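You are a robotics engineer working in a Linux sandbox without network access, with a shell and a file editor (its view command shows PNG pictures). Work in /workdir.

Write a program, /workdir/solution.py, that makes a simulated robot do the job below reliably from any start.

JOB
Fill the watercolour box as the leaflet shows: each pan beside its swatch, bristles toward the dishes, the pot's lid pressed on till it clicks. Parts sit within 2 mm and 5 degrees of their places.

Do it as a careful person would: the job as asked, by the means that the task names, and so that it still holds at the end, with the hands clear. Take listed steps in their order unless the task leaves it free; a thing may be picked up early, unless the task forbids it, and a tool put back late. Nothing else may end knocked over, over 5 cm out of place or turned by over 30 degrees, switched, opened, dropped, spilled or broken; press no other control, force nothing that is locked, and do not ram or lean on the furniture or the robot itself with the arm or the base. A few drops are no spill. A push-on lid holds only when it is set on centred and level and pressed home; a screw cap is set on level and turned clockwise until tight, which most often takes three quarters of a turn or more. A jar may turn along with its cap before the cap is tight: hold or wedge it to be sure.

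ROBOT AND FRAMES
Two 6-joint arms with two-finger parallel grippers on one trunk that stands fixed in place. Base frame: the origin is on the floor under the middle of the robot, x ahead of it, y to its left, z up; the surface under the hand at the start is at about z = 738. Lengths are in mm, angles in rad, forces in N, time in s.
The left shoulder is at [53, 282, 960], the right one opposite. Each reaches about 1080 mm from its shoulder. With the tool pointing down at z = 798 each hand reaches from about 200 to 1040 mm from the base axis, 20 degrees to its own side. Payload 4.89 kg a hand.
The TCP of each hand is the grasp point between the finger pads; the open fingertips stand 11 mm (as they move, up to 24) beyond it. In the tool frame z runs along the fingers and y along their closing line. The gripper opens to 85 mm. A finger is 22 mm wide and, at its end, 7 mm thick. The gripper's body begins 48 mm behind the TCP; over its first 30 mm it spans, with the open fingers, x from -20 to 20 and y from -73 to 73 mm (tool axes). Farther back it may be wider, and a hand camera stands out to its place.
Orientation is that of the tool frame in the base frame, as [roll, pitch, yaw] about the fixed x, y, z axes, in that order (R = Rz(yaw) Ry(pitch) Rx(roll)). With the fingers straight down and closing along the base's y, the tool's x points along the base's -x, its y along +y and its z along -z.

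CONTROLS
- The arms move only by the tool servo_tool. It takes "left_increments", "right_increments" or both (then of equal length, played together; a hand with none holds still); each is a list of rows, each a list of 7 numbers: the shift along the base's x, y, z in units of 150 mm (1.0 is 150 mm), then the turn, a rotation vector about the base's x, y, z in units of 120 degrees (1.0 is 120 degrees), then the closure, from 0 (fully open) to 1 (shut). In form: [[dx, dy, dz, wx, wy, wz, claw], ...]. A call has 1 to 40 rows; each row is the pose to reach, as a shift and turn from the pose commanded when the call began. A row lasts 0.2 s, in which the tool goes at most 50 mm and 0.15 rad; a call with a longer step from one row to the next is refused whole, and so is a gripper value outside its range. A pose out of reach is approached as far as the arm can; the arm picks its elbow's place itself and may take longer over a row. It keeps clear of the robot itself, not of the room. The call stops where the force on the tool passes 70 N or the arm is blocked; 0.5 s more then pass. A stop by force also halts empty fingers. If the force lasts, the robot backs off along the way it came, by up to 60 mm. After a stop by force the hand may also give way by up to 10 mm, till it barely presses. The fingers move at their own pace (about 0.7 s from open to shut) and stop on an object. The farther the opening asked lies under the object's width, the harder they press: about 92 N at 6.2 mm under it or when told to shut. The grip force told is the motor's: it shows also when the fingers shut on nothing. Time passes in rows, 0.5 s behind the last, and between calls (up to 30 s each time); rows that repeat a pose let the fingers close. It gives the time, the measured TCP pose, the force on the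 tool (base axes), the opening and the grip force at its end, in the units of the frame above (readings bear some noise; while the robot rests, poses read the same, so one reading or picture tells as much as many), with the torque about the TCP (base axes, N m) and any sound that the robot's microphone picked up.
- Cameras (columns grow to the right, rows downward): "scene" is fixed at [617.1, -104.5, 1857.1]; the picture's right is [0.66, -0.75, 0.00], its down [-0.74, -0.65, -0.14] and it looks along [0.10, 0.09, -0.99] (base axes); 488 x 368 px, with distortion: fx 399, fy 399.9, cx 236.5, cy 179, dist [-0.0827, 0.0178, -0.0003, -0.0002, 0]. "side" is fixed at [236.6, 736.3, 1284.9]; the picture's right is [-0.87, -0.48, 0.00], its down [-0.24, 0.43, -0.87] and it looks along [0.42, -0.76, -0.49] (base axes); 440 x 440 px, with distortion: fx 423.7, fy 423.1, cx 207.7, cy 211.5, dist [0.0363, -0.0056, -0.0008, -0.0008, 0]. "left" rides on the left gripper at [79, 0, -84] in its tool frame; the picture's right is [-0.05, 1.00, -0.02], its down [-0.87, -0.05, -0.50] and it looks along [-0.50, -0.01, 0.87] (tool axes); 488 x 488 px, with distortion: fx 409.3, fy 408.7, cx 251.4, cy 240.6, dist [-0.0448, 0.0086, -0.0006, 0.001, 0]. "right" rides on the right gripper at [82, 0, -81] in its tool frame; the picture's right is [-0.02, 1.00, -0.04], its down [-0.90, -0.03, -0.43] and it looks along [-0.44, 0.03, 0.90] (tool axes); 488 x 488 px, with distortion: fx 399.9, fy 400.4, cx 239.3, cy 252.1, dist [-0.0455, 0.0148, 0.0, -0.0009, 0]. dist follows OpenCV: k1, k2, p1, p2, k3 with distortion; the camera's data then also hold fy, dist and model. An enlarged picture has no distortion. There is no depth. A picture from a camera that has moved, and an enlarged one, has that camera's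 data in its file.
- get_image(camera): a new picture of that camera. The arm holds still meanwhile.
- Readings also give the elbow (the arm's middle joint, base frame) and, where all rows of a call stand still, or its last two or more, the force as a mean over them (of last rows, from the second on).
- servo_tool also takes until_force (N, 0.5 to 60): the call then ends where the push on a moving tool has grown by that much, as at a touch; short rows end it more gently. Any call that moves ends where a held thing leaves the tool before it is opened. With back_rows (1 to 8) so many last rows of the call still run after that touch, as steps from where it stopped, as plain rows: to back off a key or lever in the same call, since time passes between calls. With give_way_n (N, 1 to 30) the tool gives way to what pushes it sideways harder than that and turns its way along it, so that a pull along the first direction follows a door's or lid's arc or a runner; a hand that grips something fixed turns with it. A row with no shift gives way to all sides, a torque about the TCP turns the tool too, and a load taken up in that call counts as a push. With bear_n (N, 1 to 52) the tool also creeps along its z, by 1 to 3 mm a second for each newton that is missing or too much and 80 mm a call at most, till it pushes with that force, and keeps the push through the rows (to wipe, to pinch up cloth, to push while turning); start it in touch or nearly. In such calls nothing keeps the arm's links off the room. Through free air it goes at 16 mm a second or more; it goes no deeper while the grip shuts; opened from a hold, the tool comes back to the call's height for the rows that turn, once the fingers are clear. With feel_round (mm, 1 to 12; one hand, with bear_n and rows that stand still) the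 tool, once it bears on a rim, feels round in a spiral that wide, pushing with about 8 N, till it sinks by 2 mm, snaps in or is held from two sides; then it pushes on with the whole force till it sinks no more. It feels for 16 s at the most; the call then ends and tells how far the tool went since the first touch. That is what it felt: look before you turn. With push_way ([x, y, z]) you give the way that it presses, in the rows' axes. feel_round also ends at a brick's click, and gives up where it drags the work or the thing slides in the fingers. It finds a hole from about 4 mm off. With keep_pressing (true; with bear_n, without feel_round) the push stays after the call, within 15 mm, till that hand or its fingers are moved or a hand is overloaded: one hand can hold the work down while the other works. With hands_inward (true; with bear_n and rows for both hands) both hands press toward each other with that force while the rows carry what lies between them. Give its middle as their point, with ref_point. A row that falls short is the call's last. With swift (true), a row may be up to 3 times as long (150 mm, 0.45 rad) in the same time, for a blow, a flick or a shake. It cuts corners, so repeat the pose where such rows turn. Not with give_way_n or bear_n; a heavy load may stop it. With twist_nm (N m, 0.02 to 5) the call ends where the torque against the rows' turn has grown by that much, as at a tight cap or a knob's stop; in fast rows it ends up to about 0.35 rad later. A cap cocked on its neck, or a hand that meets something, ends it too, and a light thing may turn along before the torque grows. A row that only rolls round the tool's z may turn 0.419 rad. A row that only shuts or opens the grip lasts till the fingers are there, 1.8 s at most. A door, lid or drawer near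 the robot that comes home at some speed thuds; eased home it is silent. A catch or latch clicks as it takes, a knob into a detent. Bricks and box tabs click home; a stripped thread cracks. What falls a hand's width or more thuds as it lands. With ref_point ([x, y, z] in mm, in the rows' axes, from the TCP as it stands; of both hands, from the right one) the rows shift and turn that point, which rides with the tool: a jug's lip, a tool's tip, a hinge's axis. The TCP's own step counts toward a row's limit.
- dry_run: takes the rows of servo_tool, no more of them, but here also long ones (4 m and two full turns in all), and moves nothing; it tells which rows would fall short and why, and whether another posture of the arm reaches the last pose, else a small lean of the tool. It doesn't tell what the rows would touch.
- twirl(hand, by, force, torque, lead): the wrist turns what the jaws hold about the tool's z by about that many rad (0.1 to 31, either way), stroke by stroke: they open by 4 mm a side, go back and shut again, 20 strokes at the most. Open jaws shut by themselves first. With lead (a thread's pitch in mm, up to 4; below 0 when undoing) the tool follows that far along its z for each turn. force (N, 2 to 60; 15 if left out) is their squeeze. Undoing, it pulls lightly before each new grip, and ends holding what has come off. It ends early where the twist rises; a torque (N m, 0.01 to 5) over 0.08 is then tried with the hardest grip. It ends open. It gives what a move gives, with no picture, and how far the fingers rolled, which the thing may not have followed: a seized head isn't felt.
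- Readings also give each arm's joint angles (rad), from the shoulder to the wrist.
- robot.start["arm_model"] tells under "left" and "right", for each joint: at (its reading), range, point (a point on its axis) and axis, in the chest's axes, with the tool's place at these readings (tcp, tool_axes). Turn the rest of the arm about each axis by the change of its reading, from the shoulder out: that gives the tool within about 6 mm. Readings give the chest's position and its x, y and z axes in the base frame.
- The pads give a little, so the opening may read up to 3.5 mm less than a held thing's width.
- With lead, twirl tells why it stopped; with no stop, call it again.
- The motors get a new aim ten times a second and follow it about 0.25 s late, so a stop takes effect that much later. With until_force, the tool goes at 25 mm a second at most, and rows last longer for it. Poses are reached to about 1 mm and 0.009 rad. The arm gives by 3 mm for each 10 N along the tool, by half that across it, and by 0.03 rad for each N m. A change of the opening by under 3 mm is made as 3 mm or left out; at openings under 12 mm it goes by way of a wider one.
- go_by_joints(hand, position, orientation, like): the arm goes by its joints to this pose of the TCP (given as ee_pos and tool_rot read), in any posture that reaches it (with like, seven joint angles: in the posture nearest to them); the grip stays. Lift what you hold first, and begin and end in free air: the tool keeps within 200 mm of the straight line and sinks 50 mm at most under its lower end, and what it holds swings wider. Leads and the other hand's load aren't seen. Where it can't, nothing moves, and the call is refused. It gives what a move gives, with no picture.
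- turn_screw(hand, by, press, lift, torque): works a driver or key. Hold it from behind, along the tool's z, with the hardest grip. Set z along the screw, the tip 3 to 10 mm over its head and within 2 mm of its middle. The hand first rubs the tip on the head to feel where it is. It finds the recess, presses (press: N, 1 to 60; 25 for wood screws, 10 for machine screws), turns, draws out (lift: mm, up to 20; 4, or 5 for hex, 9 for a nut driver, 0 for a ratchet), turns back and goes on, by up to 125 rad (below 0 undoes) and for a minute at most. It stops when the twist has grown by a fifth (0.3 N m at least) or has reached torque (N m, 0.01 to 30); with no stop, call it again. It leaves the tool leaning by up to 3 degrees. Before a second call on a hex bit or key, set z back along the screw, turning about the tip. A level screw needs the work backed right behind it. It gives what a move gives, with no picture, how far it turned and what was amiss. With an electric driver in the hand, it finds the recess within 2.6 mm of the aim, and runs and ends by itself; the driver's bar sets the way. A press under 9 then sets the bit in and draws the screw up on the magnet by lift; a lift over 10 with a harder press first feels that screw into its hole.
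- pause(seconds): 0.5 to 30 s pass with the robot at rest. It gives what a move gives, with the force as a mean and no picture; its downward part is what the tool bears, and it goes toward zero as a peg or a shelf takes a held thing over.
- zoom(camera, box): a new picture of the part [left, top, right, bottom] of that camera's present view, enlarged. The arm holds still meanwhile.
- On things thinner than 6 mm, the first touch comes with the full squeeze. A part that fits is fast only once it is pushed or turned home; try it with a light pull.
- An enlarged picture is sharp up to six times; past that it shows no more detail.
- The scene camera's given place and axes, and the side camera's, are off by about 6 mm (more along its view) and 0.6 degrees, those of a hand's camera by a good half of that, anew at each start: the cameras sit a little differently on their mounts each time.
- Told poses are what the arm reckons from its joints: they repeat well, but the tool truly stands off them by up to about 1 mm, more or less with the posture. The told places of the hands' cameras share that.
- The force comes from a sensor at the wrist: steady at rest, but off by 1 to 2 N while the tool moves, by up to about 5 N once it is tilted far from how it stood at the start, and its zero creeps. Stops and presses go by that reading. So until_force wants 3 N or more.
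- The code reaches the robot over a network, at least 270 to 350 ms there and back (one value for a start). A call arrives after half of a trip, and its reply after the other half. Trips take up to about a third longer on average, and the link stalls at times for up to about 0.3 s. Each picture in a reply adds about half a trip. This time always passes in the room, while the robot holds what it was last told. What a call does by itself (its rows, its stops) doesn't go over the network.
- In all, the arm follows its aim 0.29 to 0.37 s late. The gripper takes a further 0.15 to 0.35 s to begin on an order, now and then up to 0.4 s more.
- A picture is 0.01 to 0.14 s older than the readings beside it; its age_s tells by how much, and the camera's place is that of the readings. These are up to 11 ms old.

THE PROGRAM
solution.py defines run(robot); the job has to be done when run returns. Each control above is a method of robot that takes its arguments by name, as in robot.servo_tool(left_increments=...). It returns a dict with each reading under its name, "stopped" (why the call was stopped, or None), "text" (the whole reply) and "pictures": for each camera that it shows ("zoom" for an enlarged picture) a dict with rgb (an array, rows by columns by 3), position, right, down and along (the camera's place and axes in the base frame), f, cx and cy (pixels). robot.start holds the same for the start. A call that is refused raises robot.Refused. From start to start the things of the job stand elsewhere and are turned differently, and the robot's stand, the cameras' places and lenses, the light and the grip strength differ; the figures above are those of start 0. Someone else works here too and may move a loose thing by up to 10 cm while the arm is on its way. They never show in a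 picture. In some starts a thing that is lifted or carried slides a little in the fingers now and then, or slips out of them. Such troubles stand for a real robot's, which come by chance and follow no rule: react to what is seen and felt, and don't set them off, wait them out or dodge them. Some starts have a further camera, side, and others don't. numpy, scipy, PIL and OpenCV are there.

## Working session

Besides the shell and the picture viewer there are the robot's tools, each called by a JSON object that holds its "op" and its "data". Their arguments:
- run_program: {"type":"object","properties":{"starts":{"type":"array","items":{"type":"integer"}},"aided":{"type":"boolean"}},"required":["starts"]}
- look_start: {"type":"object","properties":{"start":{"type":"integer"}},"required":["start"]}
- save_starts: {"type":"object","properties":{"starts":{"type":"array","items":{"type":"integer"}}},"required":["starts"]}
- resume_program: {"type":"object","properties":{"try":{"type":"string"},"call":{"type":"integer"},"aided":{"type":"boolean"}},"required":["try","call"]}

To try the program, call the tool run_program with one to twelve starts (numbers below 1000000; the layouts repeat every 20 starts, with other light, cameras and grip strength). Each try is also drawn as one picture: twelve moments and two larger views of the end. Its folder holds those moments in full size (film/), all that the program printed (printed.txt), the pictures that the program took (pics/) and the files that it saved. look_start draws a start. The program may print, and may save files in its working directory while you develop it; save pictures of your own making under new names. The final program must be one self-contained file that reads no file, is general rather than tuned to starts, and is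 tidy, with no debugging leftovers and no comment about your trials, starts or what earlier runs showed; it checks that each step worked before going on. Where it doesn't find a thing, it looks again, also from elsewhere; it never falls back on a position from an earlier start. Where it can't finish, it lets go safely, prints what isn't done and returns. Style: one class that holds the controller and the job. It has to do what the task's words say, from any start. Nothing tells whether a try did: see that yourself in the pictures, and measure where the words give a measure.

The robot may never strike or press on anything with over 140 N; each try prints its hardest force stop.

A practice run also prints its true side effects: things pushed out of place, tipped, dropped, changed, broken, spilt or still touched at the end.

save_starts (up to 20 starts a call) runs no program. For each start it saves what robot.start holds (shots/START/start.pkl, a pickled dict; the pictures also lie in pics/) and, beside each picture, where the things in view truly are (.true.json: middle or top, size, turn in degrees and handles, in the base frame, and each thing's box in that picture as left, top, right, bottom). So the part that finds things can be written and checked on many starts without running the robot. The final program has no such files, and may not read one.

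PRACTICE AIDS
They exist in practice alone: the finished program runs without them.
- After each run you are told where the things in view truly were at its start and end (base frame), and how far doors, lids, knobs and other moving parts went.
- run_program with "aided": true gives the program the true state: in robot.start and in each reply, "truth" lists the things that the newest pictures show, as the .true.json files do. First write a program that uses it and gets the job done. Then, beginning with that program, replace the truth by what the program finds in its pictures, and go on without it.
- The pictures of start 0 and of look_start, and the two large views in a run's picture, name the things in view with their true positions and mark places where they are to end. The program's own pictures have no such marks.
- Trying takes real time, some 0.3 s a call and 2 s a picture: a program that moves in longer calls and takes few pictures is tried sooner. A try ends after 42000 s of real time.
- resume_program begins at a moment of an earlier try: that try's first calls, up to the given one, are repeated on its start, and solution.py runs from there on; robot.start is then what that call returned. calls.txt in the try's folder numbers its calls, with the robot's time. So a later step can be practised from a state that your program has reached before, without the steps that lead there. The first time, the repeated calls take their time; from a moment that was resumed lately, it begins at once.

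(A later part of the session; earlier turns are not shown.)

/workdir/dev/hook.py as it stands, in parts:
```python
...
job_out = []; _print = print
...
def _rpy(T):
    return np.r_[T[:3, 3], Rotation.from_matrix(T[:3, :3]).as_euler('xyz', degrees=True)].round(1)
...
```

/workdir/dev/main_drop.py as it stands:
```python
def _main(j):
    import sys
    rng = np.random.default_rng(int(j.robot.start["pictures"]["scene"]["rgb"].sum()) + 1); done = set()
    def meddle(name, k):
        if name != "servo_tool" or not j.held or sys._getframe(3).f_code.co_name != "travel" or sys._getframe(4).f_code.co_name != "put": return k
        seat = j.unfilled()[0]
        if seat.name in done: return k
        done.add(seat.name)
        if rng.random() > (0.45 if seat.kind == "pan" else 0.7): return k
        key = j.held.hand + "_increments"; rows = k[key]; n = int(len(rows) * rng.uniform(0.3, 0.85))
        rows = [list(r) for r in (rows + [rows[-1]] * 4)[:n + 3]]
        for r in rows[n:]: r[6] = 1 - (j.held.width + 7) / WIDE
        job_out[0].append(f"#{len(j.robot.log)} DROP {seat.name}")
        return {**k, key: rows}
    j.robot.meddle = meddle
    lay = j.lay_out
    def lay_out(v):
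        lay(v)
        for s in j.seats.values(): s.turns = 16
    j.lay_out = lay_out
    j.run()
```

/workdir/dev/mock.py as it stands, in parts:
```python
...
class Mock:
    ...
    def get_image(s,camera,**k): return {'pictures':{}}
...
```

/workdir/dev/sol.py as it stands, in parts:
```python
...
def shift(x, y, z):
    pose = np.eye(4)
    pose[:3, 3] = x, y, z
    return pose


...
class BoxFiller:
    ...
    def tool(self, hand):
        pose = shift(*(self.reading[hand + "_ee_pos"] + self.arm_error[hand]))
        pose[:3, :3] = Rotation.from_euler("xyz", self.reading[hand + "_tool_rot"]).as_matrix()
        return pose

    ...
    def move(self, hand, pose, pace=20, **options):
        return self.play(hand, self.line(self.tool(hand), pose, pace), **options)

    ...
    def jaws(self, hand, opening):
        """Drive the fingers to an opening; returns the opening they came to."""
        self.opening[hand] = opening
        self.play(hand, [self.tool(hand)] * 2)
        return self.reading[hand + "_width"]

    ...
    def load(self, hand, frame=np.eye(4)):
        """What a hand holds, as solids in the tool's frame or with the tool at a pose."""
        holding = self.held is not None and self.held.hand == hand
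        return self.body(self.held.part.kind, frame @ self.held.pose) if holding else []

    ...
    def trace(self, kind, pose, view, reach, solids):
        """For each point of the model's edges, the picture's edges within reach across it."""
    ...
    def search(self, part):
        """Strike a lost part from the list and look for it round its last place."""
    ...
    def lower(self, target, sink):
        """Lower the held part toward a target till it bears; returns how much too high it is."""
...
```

```bash
cd /workdir && cat src/b_arm.py; cat dev/build.py; cat dev/tr.sh
```

```text
    # ------------------------------------------------------------------ arms

    def tool(self, hand):
        pose = shift(*(self.reading[hand + "_ee_pos"] + self.arm_error[hand]))
        pose[:3, :3] = Rotation.from_euler("xyz", self.reading[hand + "_tool_rot"]).as_matrix()
        return pose

    def chain(self, hand, angles):
        """The tool's pose at these joint angles, with a point and the axis of each joint."""
        model = self.robot.start["arm_model"][hand]
        frame = shift(*self.robot.start["chest position"])
        frame[:3, :3] = np.transpose(self.robot.start["chest axes"])
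        points, axes = [], []
        for point, axis, change in zip(np.array(model["point"]), np.array(model["axis"]),
                                       np.subtract(angles, model["at"])):
            points.append(apply(frame, point))
            axes.append(frame[:3, :3] @ axis)
            joint = turn(*axis * change)
            joint[:3, 3] = point - joint[:3, :3] @ point
            frame = frame @ joint
        tool = shift(*model["tcp"])
        tool[:3, :3] = np.transpose(model["tool_axes"])
        return frame @ tool, np.array(points), np.array(axes)

    def posture(self, hand, pose, bend=0.22):
        """Joint angles for a pose, with the elbow bent and the wrist off the table, or None."""
        model = self.robot.start["arm_model"][hand]
        angles = np.array(model["at"])
        low, high = np.transpose(model["range"])
        for _ in range(25):
            tool, points, axes = self.chain(hand, angles)
            error = between(tool, pose) * [1, 1, 1, 300, 300, 300]
            if norm(error) < 0.3:
                easy = angles[3] > bend and np.sin(angles[5]) > 0.4 and abs(angles[6]) < 2.9
                return angles if easy and points[3:6, 2].min() > TABLE_GUESS + 125 else None
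            rates = np.vstack([np.cross(axes, tool[:3, 3] - points).T, 300 * axes.T])
            step = np.linalg.solve(rates.T @ rates + 30 * np.eye(7), rates.T @ error)
            angles = angles + step * min(1, 0.6 / np.abs(step[:6]).max())
            angles[:6] = np.clip(angles[:6], low[:6], high[:6])
            angles[6] = (angles[6] + np.pi) % (2 * np.pi) - np.pi
        return None

    def outward(self, hand, point):
        """The level way from the arm's base to a point."""
        return (point - np.array(self.robot.start["arm_model"][hand]["point"][1])) * [1, 1, 0]

    def play(self, hand, poses, **options):
        """Send the tool through the poses; returns why it was stopped, or None."""
        closure = float(np.clip(1 - self.opening[hand] / WIDE, 0, 1))
        units = np.repeat([150, 120 * DEG], 3)
        start = self.tool(hand)
        for first in range(0, len(poses), 40):
            batch = poses[first:first + 40]
            rows = [(between(start, pose) / units).tolist() + [closure] for pose in batch]
            self.reading = self.robot.servo_tool(**{hand + "_increments": rows}, **options)
            if self.load(hand) and not self.gripping(hand):
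                raise RuntimeError(f"the {self.held.part.kind} slipped out of the fingers")
            if self.reading["stopped"]:
                return self.reading["stopped"]
            start = batch[-1]
        return None

    @staticmethod
    def line(start, end, pace):
        step = between(start, end)
        count = int(max(norm(step[:3]) / pace, norm(step[3:]) / 0.13)) + 1
        return [nudged(start, step * (i + 1) / count) for i in range(count)]

    def move(self, hand, pose, pace=20, **options):
        return self.play(hand, self.line(self.tool(hand), pose, pace), **options)

    def settle(self, hand, pose, points):
        """Creep toward a pose until these points of the tool's frame stand at their places."""
        for tolerance in (0.65, 0.7, 0.8, 0.9, 1):
            tool = self.tool(hand)
            if norm((apply(tool, points) - apply(pose, points)) * [1, 1, 0.5], axis=1).max() < tolerance:
                return
            self.play(hand, [nudged(tool, 0.8 * between(tool, pose))])

    def jaws(self, hand, opening):
        """Drive the fingers to an opening; returns the opening they came to."""
        self.opening[hand] = opening
        self.play(hand, [self.tool(hand)] * 2)
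        return self.reading[hand + "_width"]

    def gripping(self, hand):
        return self.reading[hand + "_finger_force"] > 5

    def listen(self):
        """Note whether the lid was heard to take during the last move."""
        heard = str(self.reading.get("heard"))
        self.clicked = self.clicked or "snap" in heard or "click" in heard

    def route(self, hand, goal, height):
        """Poses that lead up, across with the lowest point at this height, and down."""
        start = self.tool(hand)
        angles = np.array(self.reading[hand + "_joint angles"])
        final = self.posture(hand, goal, 0.08)
        if final is None:
            raise RuntimeError("a pose is out of reach")
        solids = self.gripper(hand) + self.load(hand)

        def raised(pose):
            return shift(0, 0, max(0, height - self.lowest(solids, pose))) @ pose

        ends = raised(start)[:3, 3], raised(goal)[:3, 3]
        count = int(max(norm(ends[1] - ends[0]) / 42, np.abs(final - angles).max() / 0.115)) + 1
        stations = [start, raised(start), raised(start)]
        for share in np.arange(1, count) / count:
            pose = self.chain(hand, angles + share * (final - angles))[0]
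            stations.append(raised(placed(pose, ends[0] + share * (ends[1] - ends[0]))))
        return stations + [raised(goal), raised(goal), goal]

    def travel(self, hand, goal):
        """Bring the tool to a pose over everything that stands on the table."""
        floor = TABLE_GUESS + 120 if self.box is None else self.box[2, 3] + 36
        solids, obstacles = self.gripper(hand) + self.load(hand), self.obstacles()
        for height in floor + np.array([0, 15, 35, 60, 100]):
            stations = self.route(hand, goal, height)
            if all(self.gap(solids, obstacles, pose) > 8 for pose in stations[2:-2]):
                break
        poses = []
        for here, there in zip(stations, stations[1:]):
            if poses or norm(between(here, there)) > 0.01:
                poses += self.line(here, there, 45)
        stopped = self.play(hand, poses)
        if stopped:
            raise RuntimeError(stopped)
        if norm(between(self.tool(hand), goal)[:3]) > 4:
            self.move(hand, goal)
        if norm(between(self.tool(hand), goal)[:3]) > 4:
            raise RuntimeError("the arm fell short")

    def park(self, hand):
        rest = shift(400, 500 * SIDE[hand], TABLE_GUESS + 250) @ DOWN
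        if norm(between(self.tool(hand), rest)[:3]) > 20:
            self.travel(hand, rest)

    def make_room(self, hand):
        self.park("left" if hand == "right" else "right")
        self.hand = hand

    # ------------------------------------------------------------------ solids

    @staticmethod
    def fingertip(opening):
        """How far the fingertips stand beyond the TCP."""
        return np.interp(opening, [0, 15, 30, 45, 60, 85], [24.3, 24.6, 23.9, 22.1, 19.2, 11.3])

    def fingers(self, opening):
        """The fingers' pads, knuckles and links as solids in the tool's frame."""
        inner, tip = opening / 2, self.fingertip(opening)
        spans = (((-PAD_HALF_WIDTH, inner, tip - 38), (PAD_HALF_WIDTH, inner + 7.5, tip)),
                 ((-8, inner + 7, tip - 38), (8, inner + 12, tip - 6.6)),
                 ((-8, inner + 7, tip - 38), (8, inner + 14.5, tip - 9)),
                 ((-15, inner, tip - 52), (15, inner + 30, tip - 36)),
                 ((-20, inner / 2, -48), (20, min(73, inner + 52), tip - 50)))
        return [block(np.eye(4), np.multiply(low, (1, side, 1)), np.multiply(high, (1, side, 1)))
                for low, high in spans for side in (1, -1)]

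    def gripper(self, hand, opening=None):
        """The whole hand with its camera, as solids in the tool's frame."""
        return self.fingers(self.opening[hand] if opening is None else opening) + [
            block(np.eye(4), (-24, -73, -78), (24, 73, -48)),
            block(np.eye(4), (-55, -50, -290), (50, 50, -78)),
            block(self.mount[hand], (-28, -26, -42), (28, 26, 8))]

    def load(self, hand, frame=np.eye(4)):
        """What a hand holds, as solids in the tool's frame or with the tool at a pose."""
        holding = self.held is not None and self.held.hand == hand
        return self.body(self.held.part.kind, frame @ self.held.pose) if holding else []

    def half(self, kind):
        return np.multiply(HALF[kind], self.scale)

    def body(self, kind, pose):
        """A part as solids; four cuboids make an octagon round a brush or a round part."""
        if kind in ("rail", "pan"):
            return [(pose, self.half(kind))]
        axis, slim = ((0, 1, 0), (1, 1, 0.414)) if kind == "brush" else ((0, 0, 1), (1, 0.414, 1))
        return [(pose @ turn(*np.multiply(axis, k * np.pi / 4)), self.half(kind) * slim) for k in range(4)]

    def levels(self):
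        """The heights of the table, the mat and the box's top."""
        return self.box[2, 3] + self.scale * np.array([MAT_SPAN[0][2], MAT_SPAN[1][2], 0])

    def leaflet(self):
        """The leaflet, which leans back behind the mat, as a solid with some margin."""
        low, high = np.multiply(MAT_SPAN, self.scale)
        foot = self.mat @ shift(high[0] + 18, (low[1] + high[1]) / 2, low[2])
        return block(foot @ turn(0, 29 * DEG, 0), (0, -216, 0), (30, 216, 315))

    def bodies(self, but=None):
        """The brush rests and the parts as solids, except one part and what is held."""
        solids = [block(self.box, *span, self.scale) for span in REST_SPANS] + self.stand
        for part in self.parts:
            if part is not but and not (self.held and self.held.part is part):
                solids += self.body(part.kind, part.pose)
        return solids

    def things(self, but=None):
        """Everything that stands on the mat and the table."""
        return [self.leaflet(), block(self.box, *BOX_SPAN, self.scale), *self.bodies(but)]

    def obstacles(self, but=None):
        """The table, the mat and everything on them, once the box has told where they are."""
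        if self.mat is None:
            return []
        table = block(shift(0, 0, self.levels()[0]), (150, -900, -60), (1400, 900, 0))
        return [table, block(self.mat, *MAT_SPAN, self.scale), *self.things(but)]

    @staticmethod
    def lowest(solids, frame=np.eye(4)):
        return min((frame @ pose)[2, 3] - np.abs((frame @ pose)[2, :3]) @ half
                   for pose, half in solids)

    @staticmethod
    def gap(solids, others, frame=np.eye(4)):
        """The least clearance between two sets of solids by separating axes; < 0 in overlap."""
        if not others:
            return np.inf
        poses, halves = frame @ np.array([s[0] for s in solids]), np.array([s[1] for s in solids])
        poses2, halves2 = np.array([s[0] for s in others]), np.array([s[1] for s in others])
        apart = poses2[None, :, :3, 3] - poses[:, None, :3, 3]
        rough = norm(apart, axis=2) - norm(halves, axis=1)[:, None] - norm(halves2, axis=1)
        i, j = np.nonzero(rough <= max(60, rough.min()))
        own, other = poses[i, :3, :3].transpose(0, 2, 1), poses2[j, :3, :3].transpose(0, 2, 1)
        crossed = np.cross(own[:, :, None], other[:, None]).reshape(-1, 9, 3)
        axes = np.concatenate([own, other, crossed], axis=1)
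        usable, axes = norm(axes, axis=2) > 0.01, unit(axes)
        spans = np.concatenate([own * halves[i, :, None], other * halves2[j, :, None]], axis=1)
        gaps = (np.abs(axes @ apart[i, j, :, None])[..., 0]
                - np.abs(axes @ spans.transpose(0, 2, 1)).sum(2))
        return np.where(usable, gaps, -np.inf).max(1).min()

    @staticmethod
    def hidden(eye, points, solids):
        """Which points lie in or behind one of the solids, seen from the eye."""
        covered = np.zeros(len(points), bool)
        for pose, half in solids:
            origin = (eye - pose[:3, 3]) @ pose[:3, :3]
            rays = pose[:3, :3].T @ (points - eye).T + 1e-9
            one, two = (-half - origin)[:, None] / rays, (half - origin)[:, None] / rays
            enter, leave = np.minimum(one, two).max(0), np.maximum(one, two).min(0)
            covered |= (enter < leave) & (enter < 1) & (leave > 0)
        return covered

import sys,glob
s=''.join(open(f).read() for f in sorted(glob.glob('/workdir/src/*.py')))
open('/workdir/dev/sol.py','w').write(s)
if len(sys.argv)>1 and sys.argv[1]=='lib': sys.exit()
if len(sys.argv)>1: s+=open('/workdir/dev/hook.py').read()+open(f'/workdir/dev/main_{sys.argv[1]}.py').read()
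if len(sys.argv)>3:
    import pickle,base64,zlib,numpy as np
    start,log,st=pickle.load(open(sorted(glob.glob(f'/workdir/runs/{sys.argv[2]}*/log.pkl'),key=len)[0],'rb'))
    start=dict(start); start['pictures']={k:{**p,'rgb':np.zeros_like(p['rgb'])} for k,p in start['pictures'].items()}
    s+='\n_BLOB = %r\n'%base64.b85encode(zlib.compress(pickle.dumps((start,st['states'][int(sys.argv[3])])))).decode()
compile(s,'solution.py','exec'); open('/workdir/solution.py','w').write(s)
#!/bin/bash
# usage: tr.sh run from to [width]
sed "s/{'until_force': \([0-9]*\)}/\1/; s/  */ /g" runs/$1/trace.txt | awk -v a=$2 -v b=$3 '{n=substr($1,2)+0} n>=a && n<=b' | cut -c1-${4:-150}
```

```bash
cd /workdir && ls runs/017_start107 && sed -n 505,545p runs/017_start107/calls.txt | cut -c1-260; bash dev/tr.sh 017_start107 505 540 240
```

```text
calls.txt
film
film.png
log.pkl
pics
printed.txt
solution.py
trace.txt
505 1008.6 s get_image
506 1011.8 s servo_tool
507 1013.5 s servo_tool
508 1015.2 s servo_tool
509 1017.8 s servo_tool
510 1018.1 s get_image
511 1019.8 s servo_tool
512 1022.9 s servo_tool
513 1024.6 s servo_tool
514 1027.0 s servo_tool
515 1029.3 s servo_tool
516 1029.6 s get_image
517 1032.5 s servo_tool
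518 1032.8 s get_image
519 1036.1 s servo_tool
520 1036.4 s get_image
521 1039.7 s servo_tool
522 1040.0 s get_image
523 1042.6 s servo_tool
524 1042.9 s get_image
525 1046.1 s servo_tool
526 1047.8 s servo_tool
527 1049.5 s servo_tool
528 1052.7 s servo_tool
529 1053.0 s get_image
530 1054.8 s servo_tool
531 1055.9 s servo_tool
532 1057.0 s servo_tool
533 1060.0 s servo_tool
534 1061.8 s servo_tool
535 1064.1 s servo_tool
536 1066.4 s servo_tool
537 1066.7 s get_image
538 1069.5 s servo_tool
539 1069.7 s get_image
540 1073.6 s servo_tool
541 1076.6 s servo_tool
542 1076.8 s get_image
543 1079.6 s servo_tool
544 1079.9 s get_image
545 1082.3 s servo_tool
#505 t=1008 fit pick dish 1 sup 0.80 n 147 moved [-0.1 -0.1 -0.1 0. 0. 0. ]
#506 t=1012 move right 7 free left [-0. 0.1 -0.3] F [0.5, 0.1, 0.5] []
#506 t=1012 settle [ 0. -0.1 0.3 0.1 0. -0. ]
#507 t=1014 jaws right 38.1 -> 43.0 34.0 F [0.4, 0.2, 0.4]
#510 t=1018 fit check_load dish 1 sup 0.80 n 133 moved [ 0.4 -0.1 -0. -0. 0. -0. ]
#510 t=1018 fit check_load dish 1 sup 0.81 n 133 moved [ 0.6 -0.1 -0.2 -0. -0.1 -0. ]
#510 t=1018 fit track_box box 1 sup 0.96 n 33 moved [ 0.3 0.2 -0.2 0. 0. -0. ]
#511 t=1020 move right 7 free left [ 0.1 -0.3 -0.1] F [0.6, 0.7, 0.4] []
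#511 t=1020 settle [-0.1 0.3 0.1 -0.1 0.1 0. ]
#512 t=1023 move right 8 stopped left [-0.2 -0.2 -6.6] F [0.2, 0.5, -0.1] []
#513 t=1025 jaws right 52.1 -> 52.1 0.0 F [-0.1, 0.5, 0.1]
#514 t=1027 == advance middle dish cpu 192
#514 t=1027 seated False near dish [52.1 0.1 2.1 -0.1 0.1 30. ]
#518 t=1032 fit track_box box 2 sup 0.77 n 187 moved [ 0.5 0.4 -0.4 0. 0. 0. ]
#518 t=1032 fit inspect dish 2 sup 0.85 n 243 moved [-0.3 -0.3 -1.4 0.3 3.4 -0. ]
#518 t=1032 fit inspect dish 2 sup 0.86 n 243 moved [-0.1 0. 0. 0.1 0.4 -0. ]
#518 t=1032 fit inspect dish 2 sup 0.83 n 130 moved [ 0. 0.1 1.1 0.3 0.4 -0. ]
#518 t=1032 inspect True dish [ 655.3 -140.2 777.9 0. -3.9 177.1] None
#518 t=1032 seated False near dish [ 51.8 -0.2 0.7 0. -3.9 -178.3]
#518 t=1032 seated True middle dish [ -0.2 -0.2 0.7 0. -3.9 -178.3]
#518 t=1032 == advance near dish cpu 192
#522 t=1040 fit inspect dish 2 sup 0.90 n 295 moved [0.3 0.8 0.6 0.8 0.1 0. ]
#522 t=1040 fit inspect dish 2 sup 0.90 n 295 moved [-0. 0. 0. 0.1 0. 0. ]
#522 t=1040 fit inspect dish 2 sup 0.86 n 183 moved [ 0. 0. 1.2 0.1 -0. 0. ]
#522 t=1040 inspect True dish [ 747.5 -367.1 766.1 -0. -0.4 4.6] None
#522 t=1040 pick right dish cost 0.0 w 43.1 open 52.1 [ 747.4 -367.1 787.4 179.9 0.4 169.6] -> [ 603.7 -135.9 798.5 -180. 0. -169.6]
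#524 t=1043 fit pick dish 1 sup 0.87 n 147 moved [ 0.1 -0.1 -0.1 -0. -0. -0. ]
#525 t=1046 move right 7 free left [-0.2 -0.2 -0. ] F [0.2, 0.1, 0.1] []
#525 t=1046 settle [0.2 0.2 0. 0.1 0.2 0.4]
#526 t=1048 jaws right 38.1 -> 42.7 27.6 F [0.1, 0.5, 0.5]
#529 t=1053 fit check_load dish 1 sup 0.79 n 131 moved [-0. -0.2 -0.1 -0. 0.1 -0. ]
#529 t=1053 fit check_load dish 1 sup 0.79 n 131 moved [ 0.1 -0.2 -0.2 0. -0. 0. ]
#529 t=1053 fit track_box box 1 sup 0.90 n 63 moved [-0.1 -0.3 -0.2 0. 0. -0.1]
#530 t=1055 move right 7 free left [-0.9 -0. -0.3] F [0.5, -0.1, 0.5] []
#532 t=1057 settle [ 0.2 0.6 -0. -0.4 0.1 0.1]
#533 t=1060 move right 8 stopped left [-0.1 -0.3 -6.4] F [-0.1, 0.4, 0.2] []
#534 t=1062 jaws right 52.1 -> 52.1 0.1 F [0.0, 1.1, 0.2]
#535 t=1064 == advance near dish cpu 193
#539 t=1070 fit track_box box 2 sup 0.77 n 206 moved [ 0.1 -0.1 -0.3 0. 0. 0. ]
#539 t=1070 fit inspect dish 2 sup 0.88 n 243 moved [ 0.1 -0.2 -1.1 0.6 3.1 -0. ]
#539 t=1070 fit inspect dish 2 sup 0.89 n 243 moved [-0. 0. 0. 0.1 0.3 -0. ]
#539 t=1070 fit inspect dish 2 sup 0.88 n 131 moved [ 0.1 0.1 1.2 0.3 0.3 -0. ]
#539 t=1070 inspect True dish [ 603.5 -136.1 778.1 0. -3.8 173.1] None
#539 t=1070 seated True near dish [ -0. 0.1 0.9 0. -3.8 177.8]
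#539 t=1070 == advance pot cpu 193
```

```bash
cd /workdir && ls dev; cat dev/main_full.py; cat dev/hook.py | head -120
```

```text
ba0.py
base.py
build.py
cal008.pkl
cal18.pkl
ed.py
end.py
ev.py
geo.py
hook.py
lost.py
m1.py
m2.py
main_drop.py
main_e1.py
main_e2.py
main_e3.py
main_full.py
main_m1.py
main_s1.py
main_survey.py
mock.py
mont.py
off.py
sm.py
sol.py
stat.py
tr.sh
def _main(j):
    j.run()


import pickle as _pk, time as _time, traceback as _tb, copy as _copy
job_out = []; _print = print
class _Rec:
    def __init__(s, robot):
        s._r = robot; s.start = robot.start; s.Refused = robot.Refused; s.log = []; s.meddle = None
    def __getattr__(s, name):
        def call(**k):
            if s.meddle: k = s.meddle(name, k)
            r = getattr(s._r, name)(**k)
            q = dict(r); q['pictures'] = {c: {**p, 'rgb': cv2.imencode('.png', p['rgb'])[1]} for c, p in r.get('pictures', {}).items()}
            s.log.append((name, k, q))
            return r
        return call
def _state(job):
    return _copy.deepcopy({k: v for k, v in job.__dict__.items() if k not in ('robot', 'lens', 'reading') and not callable(v)})
def _rpy(T):
    return np.r_[T[:3, 3], Rotation.from_matrix(T[:3, :3]).as_euler('xyz', degrees=True)].round(1)
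def _trace(job, count, out, states):
    def say(*a): out.append(f'#{count()} t={job.reading["t"]:.0f} ' + ' '.join(str(x) for x in a))
    depth = []
    def wrap(name, after, before=None):
        f = getattr(job, name)
        def g(*a, **k):
            if before: before(*a)
            depth.append(name)
            try: r = f(*a, **k)
            except Exception as e:
                if name in ('advance', 'recover', 'prepare', 'review'): say('FAIL', name, e)
                raise
            finally: depth.pop()
            if after: after(r, *a, **k)
            return r
        setattr(job, name, g)
    def fit(r, kind, guess, views, *a, **k):
        if depth and depth[-1] in ('inspect', 'review', 'pick', 'check_load', 'track_box'):
            say('  fit', depth[-1], kind, len(views), 'sup %.2f n %d' % (r.support, r.count), 'moved', (between(guess, r.pose) * [1, 1, 1, 57.3, 57.3, 57.3]).round(1))
    def move(r, hand, pose, *a, **k):
        if k: say('  move', hand, k, 'stopped' if r else 'free', 'left', between(job.tool(hand), pose)[:3].round(1), 'F', job.reading[hand + '_wrist_force'], [l for l in job.reading['text'].split('\n') if 'ound' in l or 'eard' in l or 'click' in l or 'thud' in l])
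    def adv(seat): states[count()] = _state(job); say('== advance', seat.name, 'cpu %.0f' % _time.process_time())
    wrap('fit', fit); wrap('move', move)
    wrap('advance', None, adv)
    for n in ('check_load', 'track_box', 'prepare', 'review'): wrap(n, None)
    wrap('recover', None, lambda: say('recover'))
    wrap('search', None, lambda p, *a: say('search', p.kind, _rpy(p.pose)))
    wrap('pick', None, lambda pl: say(' pick', pl.hand, pl.part.kind, 'cost %.1f w %.1f open %.1f' % (pl.cost, pl.width, pl.take.opening), _rpy(pl.take.pose), '->', _rpy(pl.target @ pl.grip)))
    wrap('inspect', lambda r, p, *a: say(' inspect', r, p.kind, _rpy(p.pose), p.paint))
    had = []
    def pre(v): states[-count()] = _state(job); had[:] = job.parts
    wrap('discover', lambda r, v: say('discover', [(p.kind, *_rpy(p.pose).round().astype(int).tolist(), round(p.support, 2)) for p in job.parts if not any(p is q for q in had)], 'missing', {k: job.missing(k) for k in COUNT if job.missing(k)}), pre)
    wrap('strike', None, lambda p: say('strike', p.kind, _rpy(p.pose)))
    wrap('take_stock', None)
    globals()['print'] = lambda *a: say('PRINT', *a)
    wrap('seated', lambda r, p, s: job.in_box(p.pose) and say(' seated', r, s.name, _rpy(shift(*-s.place) @ inv(job.box) @ p.pose)))
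    wrap('jaws', lambda r, h, o: say('  jaws', h, round(o, 1), '->', r, job.reading[h + '_finger_force'], 'F', job.reading[h + '_wrist_force']))
    wrap('settle', lambda r, h, p, pts: say('  settle', (between(p, job.tool(h)) * [1, 1, 1, 57.3, 57.3, 57.3]).round(1)))
    if hasattr(job, 'press_lid'): wrap('press_lid', None, lambda *a: states.__setitem__(count(), _state(job)))
def run(robot):
    np.set_printoptions(suppress=True, precision=2, linewidth=170)
    if '_BLOB' in globals(): rec, job = _resume(robot)
    else: rec = _Rec(robot); job = BoxFiller(rec)
    out = []; states = {}; job_out[:] = [out]
    _trace(job, lambda: len(rec.log), out, states)
    try:
        _main(job)
    except Exception:
        _print(_tb.format_exc()[-500:])
    finally:
        st = _state(job); st['reading'] = {k: v for k, v in job.reading.items() if k != 'pictures'}; st['states'] = states
        _pk.dump((rec.start, rec.log, st), open('log.pkl', 'wb'))
        open('trace.txt', 'w').write('\n'.join(out) + '\n')
        _print(out[-1][:90], 'cpu %.0f' % _time.process_time(), 'calls', len(rec.log), 't', job.reading['t'])
def _resume(robot):
    import base64, zlib
    start, st = _pk.loads(zlib.decompress(base64.b85decode(_BLOB)))
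    rec = _Rec(robot); rec.start = start; job = BoxFiller(rec); job.__dict__.update(st); job.reading = rec.pause(seconds=0.5)
    return rec, job
```

```bash
cd /workdir && cat > dev/main_e4.py <<'EOF'
def _main(j):
    out = job_out[0]; h = 'right'; j.opening[h] = 38.1
    def tell(tag):
        r = j.reading = j.robot.get_image(camera=h)
        T = [(t['name'][:14], t.get('middle', t.get('top')), t.get('turn')) for t in r.get('truth', []) if 'dish' in t['name']] if isinstance(r.get('truth'), list) else str(r.get('truth'))[:900]
        out.append(f"{tag} {_rpy(j.tool(h))} F {r[h+'_wrist_force']} M {r[h+'_moment']} w {r[h+'_width']} {T}")
    try: tell('above')
    except Exception: out.append(str(j.reading.get('truth'))[:1500]); return
    z0 = j.tool(h).copy()
    for f in (8, 15, 25):
        j.move(h, shift(0, 0, -22) @ z0, 1.2, until_force=f)
        out.append(j.reading['text'][:400])
        tell(f'f{f}')
    j.jaws(h, 52)
    tell('open')
    j.move(h, shift(0, 0, 30) @ j.tool(h), 5)
    tell('up')
EOF
python dev/build.py e4 017_start107 499 && python - <<'EOF'
import json,glob
f=sorted(glob.glob('/workdir/shots/7/pics/*.true.json'))[0]
d=json.load(open(f)); print(type(d), str(d)[:700])
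EOF
```

```text
<class 'dict'> {'time_s': 0.0, 'things': [{'name': 'pan rail', 'centre': [838.0, 322.0, 763.0], 'size': [173.0, 39.0, 14.0], 'yaw': 13.0, 'tilt': 0, 'foot_top_z': [757.0, 770.0], 'box': [289, 302, 336, 400]}, {'name': 'pan rail', 'centre': [723.0, 262.0, 763.0], 'size': [173.0, 39.0, 14.0], 'yaw': 100.0, 'tilt': 0, 'foot_top_z': [757.0, 770.0], 'box': [202, 263, 346, 314]}, {'name': 'blue paint pan', 'centre': [440.0, -230.0, 755.0], 'size': [20.0, 30.0, 16.0], 'yaw': -89.0, 'tilt': 0, 'foot_top_z': [747.0, 763.0]}, {'name': 'red paint pan', 'centre': [526.0, -323.0, 764.0], 'size': [20.0, 30.0, 16.0], 'yaw': 78.0, 'tilt': 0, 'foot_top_z': [757.0, 772.0]}, {'name': 'black paint pan', 'centre': [600.0, -236
```

```bash
cd /workdir && sed -i "s/T = \[.*/T = [(t['centre'], t['tilt'], t['yaw'], t['foot_top_z']) for t in (r['truth']['things'] if isinstance(r['truth'], dict) else r['truth']) if 'dish' in t['name']]/" dev/main_e4.py && python dev/build.py e4 017_start107 499; cat dev/main_e4.py | head -6; grep -n truth dev/main_drop.py dev/*.py | head -5
```

```text
def _main(j):
    out = job_out[0]; h = 'right'; j.opening[h] = 38.1
    def tell(tag):
        r = j.reading = j.robot.get_image(camera=h)
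        T = [(t['centre'], t['tilt'], t['yaw'], t['foot_top_z']) for t in (r['truth']['things'] if isinstance(r['truth'], dict) else r['truth']) if 'dish' in t['name']]
        out.append(f"{tag} {_rpy(j.tool(h))} F {r[h+'_wrist_force']} M {r[h+'_moment']} w {r[h+'_width']} {T}")
dev/ev.py:1:"""evaluate discover() on logged sweeps against the truth"""
dev/ev.py:6:def truth(run):
dev/ev.py:17:    j,V=sweep_of(run); T=truth(run); f=j.locate; n={}
dev/lost.py:9:        for t in log[v.call-1][2].get('truth',[]): T[tuple(t['centre'])]=t
dev/main_e4.py:5:        T = [(t['centre'], t['tilt'], t['yaw'], t['foot_top_z']) for t in (r['truth']['things'] if isinstance(r['truth'], dict) else r['truth']) if 'dish' in t['name']]
```

{"op": "resume_program", "data": {"try": "017_start107", "call": 511, "aided": true}}

```text
start 107: the program crashed; ended at 1022 s after 2 calls; force stops 0; side effects: paintbox dish0 is still touched; picture: runs/018_start107/film.png
truly, at the start (base frame, mm): pan rail middle [838.0, 322.0, 763.0], turned 13.0 degrees; pan rail middle [723.0, 262.0, 763.0], turned 100.0 degrees; blue paint pan middle [440.0, -230.0, 755.0], turned -89.0 degrees; red paint pan middle [526.0, -323.0, 764.0], turned 78.0 degrees; black paint pan middle [600.0, -236.0, 764.0], turned 28.0 degrees; beige paint pan middle [686.0, -402.0, 764.0], turned -115.0 degrees; yellow paint pan middle [573.0, -404.0, 764.0], turned 164.0 degrees; teal paint pan middle [527.0, -271.0, 764.0], turned 51.0 degrees; pink paint pan middle [505.0, -364.0, 764.0], turned 86.0 degrees; brown paint pan middle [605.0, -352.0, 764.0], turned 50.0 degrees; green paint pan middle [694.0, -277.0, 764.0], turned 18.0 degrees; grey paint pan middle [574.0, -285.0, 764.0],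 turned -122.0 degrees; orange paint pan middle [661.0, -225.0, 764.0], turned 172.0 degrees; purple paint pan middle [678.0, -339.0, 764.0], turned 52.0 degrees; paint dish middle [783.0, -205.0, 766.0], turned 98.0 degrees; paint dish middle [747.0, -367.0, 766.0], turned 75.0 degrees
truly, at the end (base frame, mm): pan rail middle [620.0, 2.0, 776.0], turned -94.0 degrees; pan rail middle [712.0, -5.0, 776.0], turned 85.0 degrees; blue paint pan middle [713.0, 9.0, 784.0], turned -95.0 degrees; red paint pan middle [621.0, 16.0, 784.0], turned 85.0 degrees; black paint pan middle [707.0, -74.0, 784.0], turned 86.0 degrees; beige paint pan middle [615.0, -66.0, 784.0], turned -95.0 degrees; yellow paint pan middle [625.0, 71.0, 784.0], turned 86.0 degrees; teal paint pan middle [715.0, 36.0, 784.0], turned 85.0 degrees; pink paint pan middle [619.0, -11.0, 784.0], turned 86.0 degrees; brown paint pan middle [711.0, -19.0, 784.0], turned 85.0 degrees; green paint pan middle [718.0, 63.0, 784.0], turned 86.0 degrees; grey paint pan middle [709.0, -46.0, 784.0], turned -95.0 degrees; orange paint pan middle [623.0, 44.0, 784.0], turned -94.0 degrees; purple paint pan middle [617.0, -39.0, 784.0], turned 86.0 degrees; paint dish middle [655.0, -140.0, 787.0], turned 100.0 degrees; paint dish middle [747.0, -367.0, 766.0], turned 75.0 degrees
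Traceback (most recent call last):
  File "solution.py", line 1657, in run
    _print(out[-1][:90], 'cpu %.0f' % _time.process_time(), 'calls', len(rec.log), 't', job.reading['t'])
                                                                                        ~~~~~~~~~~~^^^^^
KeyError: 't'
```

```bash
cd /workdir && cat runs/018_start107/trace.txt | cut -c1-600; sed -i "s/r = j.reading = j.robot.get_image(camera=h)/r = j.robot.get_image(camera=h); r = {**j.reading, 'truth': r['truth']}/" dev/main_e4.py && python dev/build.py e4 017_start107 499
```

```text
[{'name': 'pan rail', 'centre': [620.0, 2.0, 776.0], 'size': [173.0, 39.0, 14.0], 'yaw': -94.0, 'tilt': 0, 'foot_top_z': [769.0, 783.0]}, {'name': 'pan rail', 'centre': [712.0, -5.0, 776.0], 'size': [173.0, 39.0, 14.0], 'yaw': 85.0, 'tilt': 0, 'foot_top_z': [769.0, 783.0]}, {'name': 'blue paint pan', 'centre': [713.0, 9.0, 784.0], 'size': [20.0, 30.0, 16.0], 'yaw': -95.0, 'tilt': 0, 'foot_top_z': [776.0, 792.0]}, {'name': 'red paint pan', 'centre': [621.0, 16.0, 784.0], 'size': [20.0, 30.0, 16.0], 'yaw': 85.0, 'tilt': 0, 'foot_top_z': [776.0, 792.0]}, {'name': 'black paint pan', 'centre': [707
```

{"op": "resume_program", "data": {"try": "017_start107", "call": 511, "aided": true}}

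```text
start 107: the program ran to its end; ended at 1037 s after 12 calls; force stops 0; side effects: none; picture: runs/019_start107/film.png
truly, at the start (base frame, mm): pan rail middle [838.0, 322.0, 763.0], turned 13.0 degrees; pan rail middle [723.0, 262.0, 763.0], turned 100.0 degrees; blue paint pan middle [440.0, -230.0, 755.0], turned -89.0 degrees; red paint pan middle [526.0, -323.0, 764.0], turned 78.0 degrees; black paint pan middle [600.0, -236.0, 764.0], turned 28.0 degrees; beige paint pan middle [686.0, -402.0, 764.0], turned -115.0 degrees; yellow paint pan middle [573.0, -404.0, 764.0], turned 164.0 degrees; teal paint pan middle [527.0, -271.0, 764.0], turned 51.0 degrees; pink paint pan middle [505.0, -364.0, 764.0], turned 86.0 degrees; brown paint pan middle [605.0, -352.0, 764.0], turned 50.0 degrees; green paint pan middle [694.0, -277.0, 764.0], turned 18.0 degrees; grey paint pan middle [574.0, -285.0, 764.0], turned -122.0 degrees; orange paint pan middle [661.0, -225.0, 764.0], turned 172.0 degrees; purple paint pan middle [678.0, -339.0, 764.0], turned 52.0 degrees; paint dish middle [783.0, -205.0, 766.0], turned 98.0 degrees; paint dish middle [747.0, -367.0, 766.0], turned 75.0 degrees
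truly, at the end (base frame, mm): pan rail middle [620.0, 2.0, 776.0], turned -95.0 degrees; pan rail middle [712.0, -5.0, 776.0], turned 85.0 degrees; blue paint pan middle [713.0, 9.0, 784.0], turned -95.0 degrees; red paint pan middle [621.0, 16.0, 784.0], turned 85.0 degrees; black paint pan middle [706.0, -74.0, 784.0], turned 86.0 degrees; beige paint pan middle [614.0, -66.0, 784.0], turned -95.0 degrees; yellow paint pan middle [625.0, 71.0, 784.0], turned 85.0 degrees; teal paint pan middle [715.0, 36.0, 784.0], turned 85.0 degrees; pink paint pan middle [619.0, -11.0, 784.0], turned 85.0 degrees; brown paint pan middle [711.0, -19.0, 784.0], turned 85.0 degrees; green paint pan middle [718.0, 63.0, 784.0], turned 85.0 degrees; grey paint pan middle [709.0, -46.0, 784.0], turned -95.0 degrees; orange paint pan middle [623.0, 44.0, 784.0], turned -95.0 degrees; purple paint pan middle [616.0, -39.0, 784.0], turned 85.0 degrees; paint dish middle [655.0, -141.0, 777.0], turned 100.0 degrees; paint dish middle [747.0, -367.0, 766.0], turned 75.0 degrees
up [ 653.5 -141.1  828.2 -179.7   -0.2 -169.5] F [0.2, 0.5, 0.2] M [-0.07, 0.03, 0.01] w 5 cpu 1 calls 12 t 1036.6
```

```bash
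cd /workdir && grep -v "^left\|^chest\|joint\|elbow\|^right_\|^t:" runs/019_start107/trace.txt | cut -c1-330; python - <<'EOF'
import pickle
s,log,st=pickle.load(open('/workdir/runs/017_start107/log.pkl','rb'))
for c in (511,512,513,533):
    n,k,r=log[c-1]; print(c,n,{a:b for a,b in k.items() if 'incr' not in a},len(k.get('right_increments',[])),r['t'],r['right_ee_pos'],r['right_tool_rot'],r['right_wrist_force'],r['stopped'])
EOF
```

```text
above [ 654.7 -140.   808.4 -179.9   -0.1 -169.6] F [0.5, 0.8, 0.5] M [-0.12, 0.08, 0.02] w 43.0 [([655.0, -140.0, 787.0], 1, 100.0, [777.0, 797.0]), ([747.0, -367.0, 766.0], 0, 75.0, [757.0, 776.0])]
#3 t=1025   move right {'until_force': 8} stopped left [  0.    0.2 -14.5] F [0.6, 0.1, 0.6] []
f8 [ 654.7 -140.2  800.9 -179.9   -0.1 -169.6] F [0.6, 0.1, 0.6] M [0.01, 0.03, 0.01] w 43.0 [([655.0, -140.0, 780.0], 1, 100.0, [770.0, 790.0]), ([747.0, -367.0, 766.0], 0, 75.0, [757.0, 776.0])]
#5 t=1028   move right {'until_force': 15} stopped left [ -0.5   0.3 -13.3] F [1.8, 1.0, 0.2] []

f15 [ 655.2 -140.3  799.7 -179.9    0.  -169.6] F [1.8, 1.0, 0.2] M [-0.08, -0.06, 0.01] w 43.0 [([655.0, -141.0, 779.0], 4, 101.0, [767.0, 790.0]), ([747.0, -367.0, 766.0], 0, 75.0, [757.0, 776.0])]
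#7 t=1032   move right {'until_force': 25} stopped left [ -0.1   0.9 -11.9] F [0.2, -0.2, 0.5] []
f25 [ 654.8 -140.9  798.3 -180.     0.2 -169.5] F [0.2, -0.2, 0.5] M [0.04, 0.02, 0.02] w 43.0 [([655.0, -141.0, 777.0], 0, 101.0, [767.0, 787.0]), ([747.0, -367.0, 766.0], 0, 75.0, [757.0, 776.0])]
#9 t=1034   jaws right 52 -> 52.1 0.0 F [0.2, 0.3, 0.2]
open [ 653.6 -140.8  798.1 -179.7   -0.2 -169.5] F [0.2, 0.3, 0.2] M [-0.05, 0.03, 0.02] w 52.1 [([655.0, -141.0, 777.0], 0, 100.0, [767.0, 787.0]), ([747.0, -367.0, 766.0], 0, 75.0, [757.0, 776.0])]
up [ 653.5 -141.1  828.2 -179.7   -0.2 -169.5] F [0.2, 0.5, 0.2] M [-0.07, 0.03, 0.01] w 52.1 [([655.0, -141.0, 777.0], 0, 100.0, [767.0, 787.0]), ([747.0, -367.0, 766.0], 0, 75.0, [757.0, 776.0])]
511 servo_tool {'until_force': 7} 3 1019.8 [654.3, -139.8, 808.4] [-3.14, -0.002, -2.96] [0.6, 0.7, 0.4] None
512 servo_tool {'until_force': 8} 12 1022.9 [654.6, -139.9, 801.0] [-3.14, -0.002, -2.96] [0.2, 0.5, -0.1] stopped in row 11 (right hand): the force on the tool changed by as much as was asked; the commanded pose now lies on the row's line, as far along as the tool got
513 servo_tool {} 2 1024.6 [654.6, -139.9, 801.0] [-3.14, -0.002, -2.96] [-0.1, 0.5, 0.1] None
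533 servo_tool {'until_force': 8} 12 1060.0 [603.4, -135.3, 800.7] [-3.138, -0.009, -2.96] [-0.1, 0.4, 0.2] stopped in row 11 (right hand): the force on the tool changed by as much as was asked; the commanded pose now lies on the row's line, as far along as the tool got
```

```bash
cd /workdir && cat > dev/hts.py <<'EOF'
"""heights at which lower() stopped, per kind"""
import sys,glob,re,numpy as np
for f in sorted(sum([glob.glob(f'/workdir/runs/{p}*/trace.txt') for p in sys.argv[1:]],[])):
    H={};kind=None;last=None
    for l in open(f):
        m=re.search(r' pick (left|right) (\w+)',l)
        if m: kind=m.group(2)
        m=re.search(r"move \w+ \{'until_force': (8|\d\d)[^}]*\} (\w+) left \[(.*?)\]",l)
        if m and kind and kind!='rail': H.setdefault(kind,[]).append(round(-float(m.group(3).split()[2])-4.5,1))
    p=np.array(H.get('pan',[0]))
    print(f.split('/')[-2][4:],'pan med %.1f min %.1f top'%(np.median(p),p.min()),np.sort(p)[-3:],*[f'{k} {H.get(k)}' for k in ('brush','dish','pot')],'lid',H.get('lid',[0])[0])
EOF
python dev/hts.py 016 017
```

```text
start1 pan med 0.0 min 0.0 top [0] brush [-0.4] dish None pot None lid 0
start14 pan med -0.3 min -1.8 top [3.4 3.4 3.5] brush [-0.4, 2.3, -0.1, 0.1] dish [0.2, -0.1] pot [-0.7, 0.4, -0.2] lid -1.6
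start16 pan med 0.0 min -0.9 top [0.2 0.4 0.5] brush [0.2, -0.2, 0.3, 0.6] dish None pot [-0.8] lid -1.1
start2 pan med 0.0 min -1.4 top [6.9 7.  7. ] brush [0.1, -0.1] dish [-0.1] pot [-2.3, 4.2, 4.1, 3.6, 4.2, 4.5, -2.3] lid -1.4
start3 pan med 0.0 min 0.0 top [0] brush [-0.3] dish None pot None lid 0
start34 pan med 0.0 min 0.0 top [0] brush [0.7] dish None pot None lid 0
start4 pan med 0.1 min -0.8 top [0.4 0.6 1. ] brush [0.0, 0.0, -0.1] dish [0.0] pot [-1.4, -0.8] lid -0.8
start9 pan med 0.5 min -0.7 top [0.7 0.7 0.8] brush [0.0, -0.3, 0.5] dish [0.5] pot [1.7] lid 0.4
start100 pan med 0.1 min -1.6 top [6.5 6.6 6.6] brush [0.5, 1.4] dish [-0.6, -0.6] pot [4.2, 4.2, -1.7] lid -1.7
start105 pan med 0.0 min -0.4 top [0.1 0.2 0.4] brush [-0.1, -0.1] dish [-0.5, -0.1] pot [-0.7] lid 0.2
start106 pan med 0.0 min -0.3 top [0.2 0.3 0.3] brush [-0.8, 0.0] dish [-0.4, -0.3] pot [-0.5] lid 0.0
start107 pan med -0.2 min -0.8 top [0.1 0.1 0.2] brush [-0.3, 0.3] dish [2.1, 1.9] pot [-0.6] lid -0.2
start108 pan med 0.0 min -2.6 top [1.4 3.9 5.5] brush [0.7, 1.3] dish [0.1, 0.2] pot [1.8] lid -0.8
start110 pan med -0.1 min -1.5 top [0.4 0.8 1.1] brush [0.2, 0.4] dish [-0.2, 0.2] pot [4.3, 4.3, -1.9] lid 0.5
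start112 pan med 0.5 min -0.6 top [1.6 2.2 8.6] brush [0.1, 0.4] dish [0.1, -0.1] pot [-0.4] lid -0.1
start113 pan med -0.2 min -0.9 top [0.  0.2 0.3] brush [0.1, -0.2] dish [-0.4, -0.2] pot [-1.2] lid -0.1
start117 pan med 0.1 min -0.7 top [0.3 0.4 0.5] brush [0.1, 0.6] dish [-0.3, 0.1] pot [1.6] lid 3.3
start118 pan med 0.3 min -0.2 top [0.4 0.6 0.8] brush [0.0, 0.3] dish [-0.1, 0.1] pot [-0.9] lid -0.7
start119 pan med 0.4 min -0.8 top [0.6 0.7 0.8] brush [0.2, 0.2] dish [0.0, 0.3] pot [-0.9] lid -0.2
start34 pan med 0.1 min -0.9 top [0.3 0.3 0.4] brush [-0.2, -0.2] dish [-0.5, -0.2] pot [1.6] lid -0.1
```

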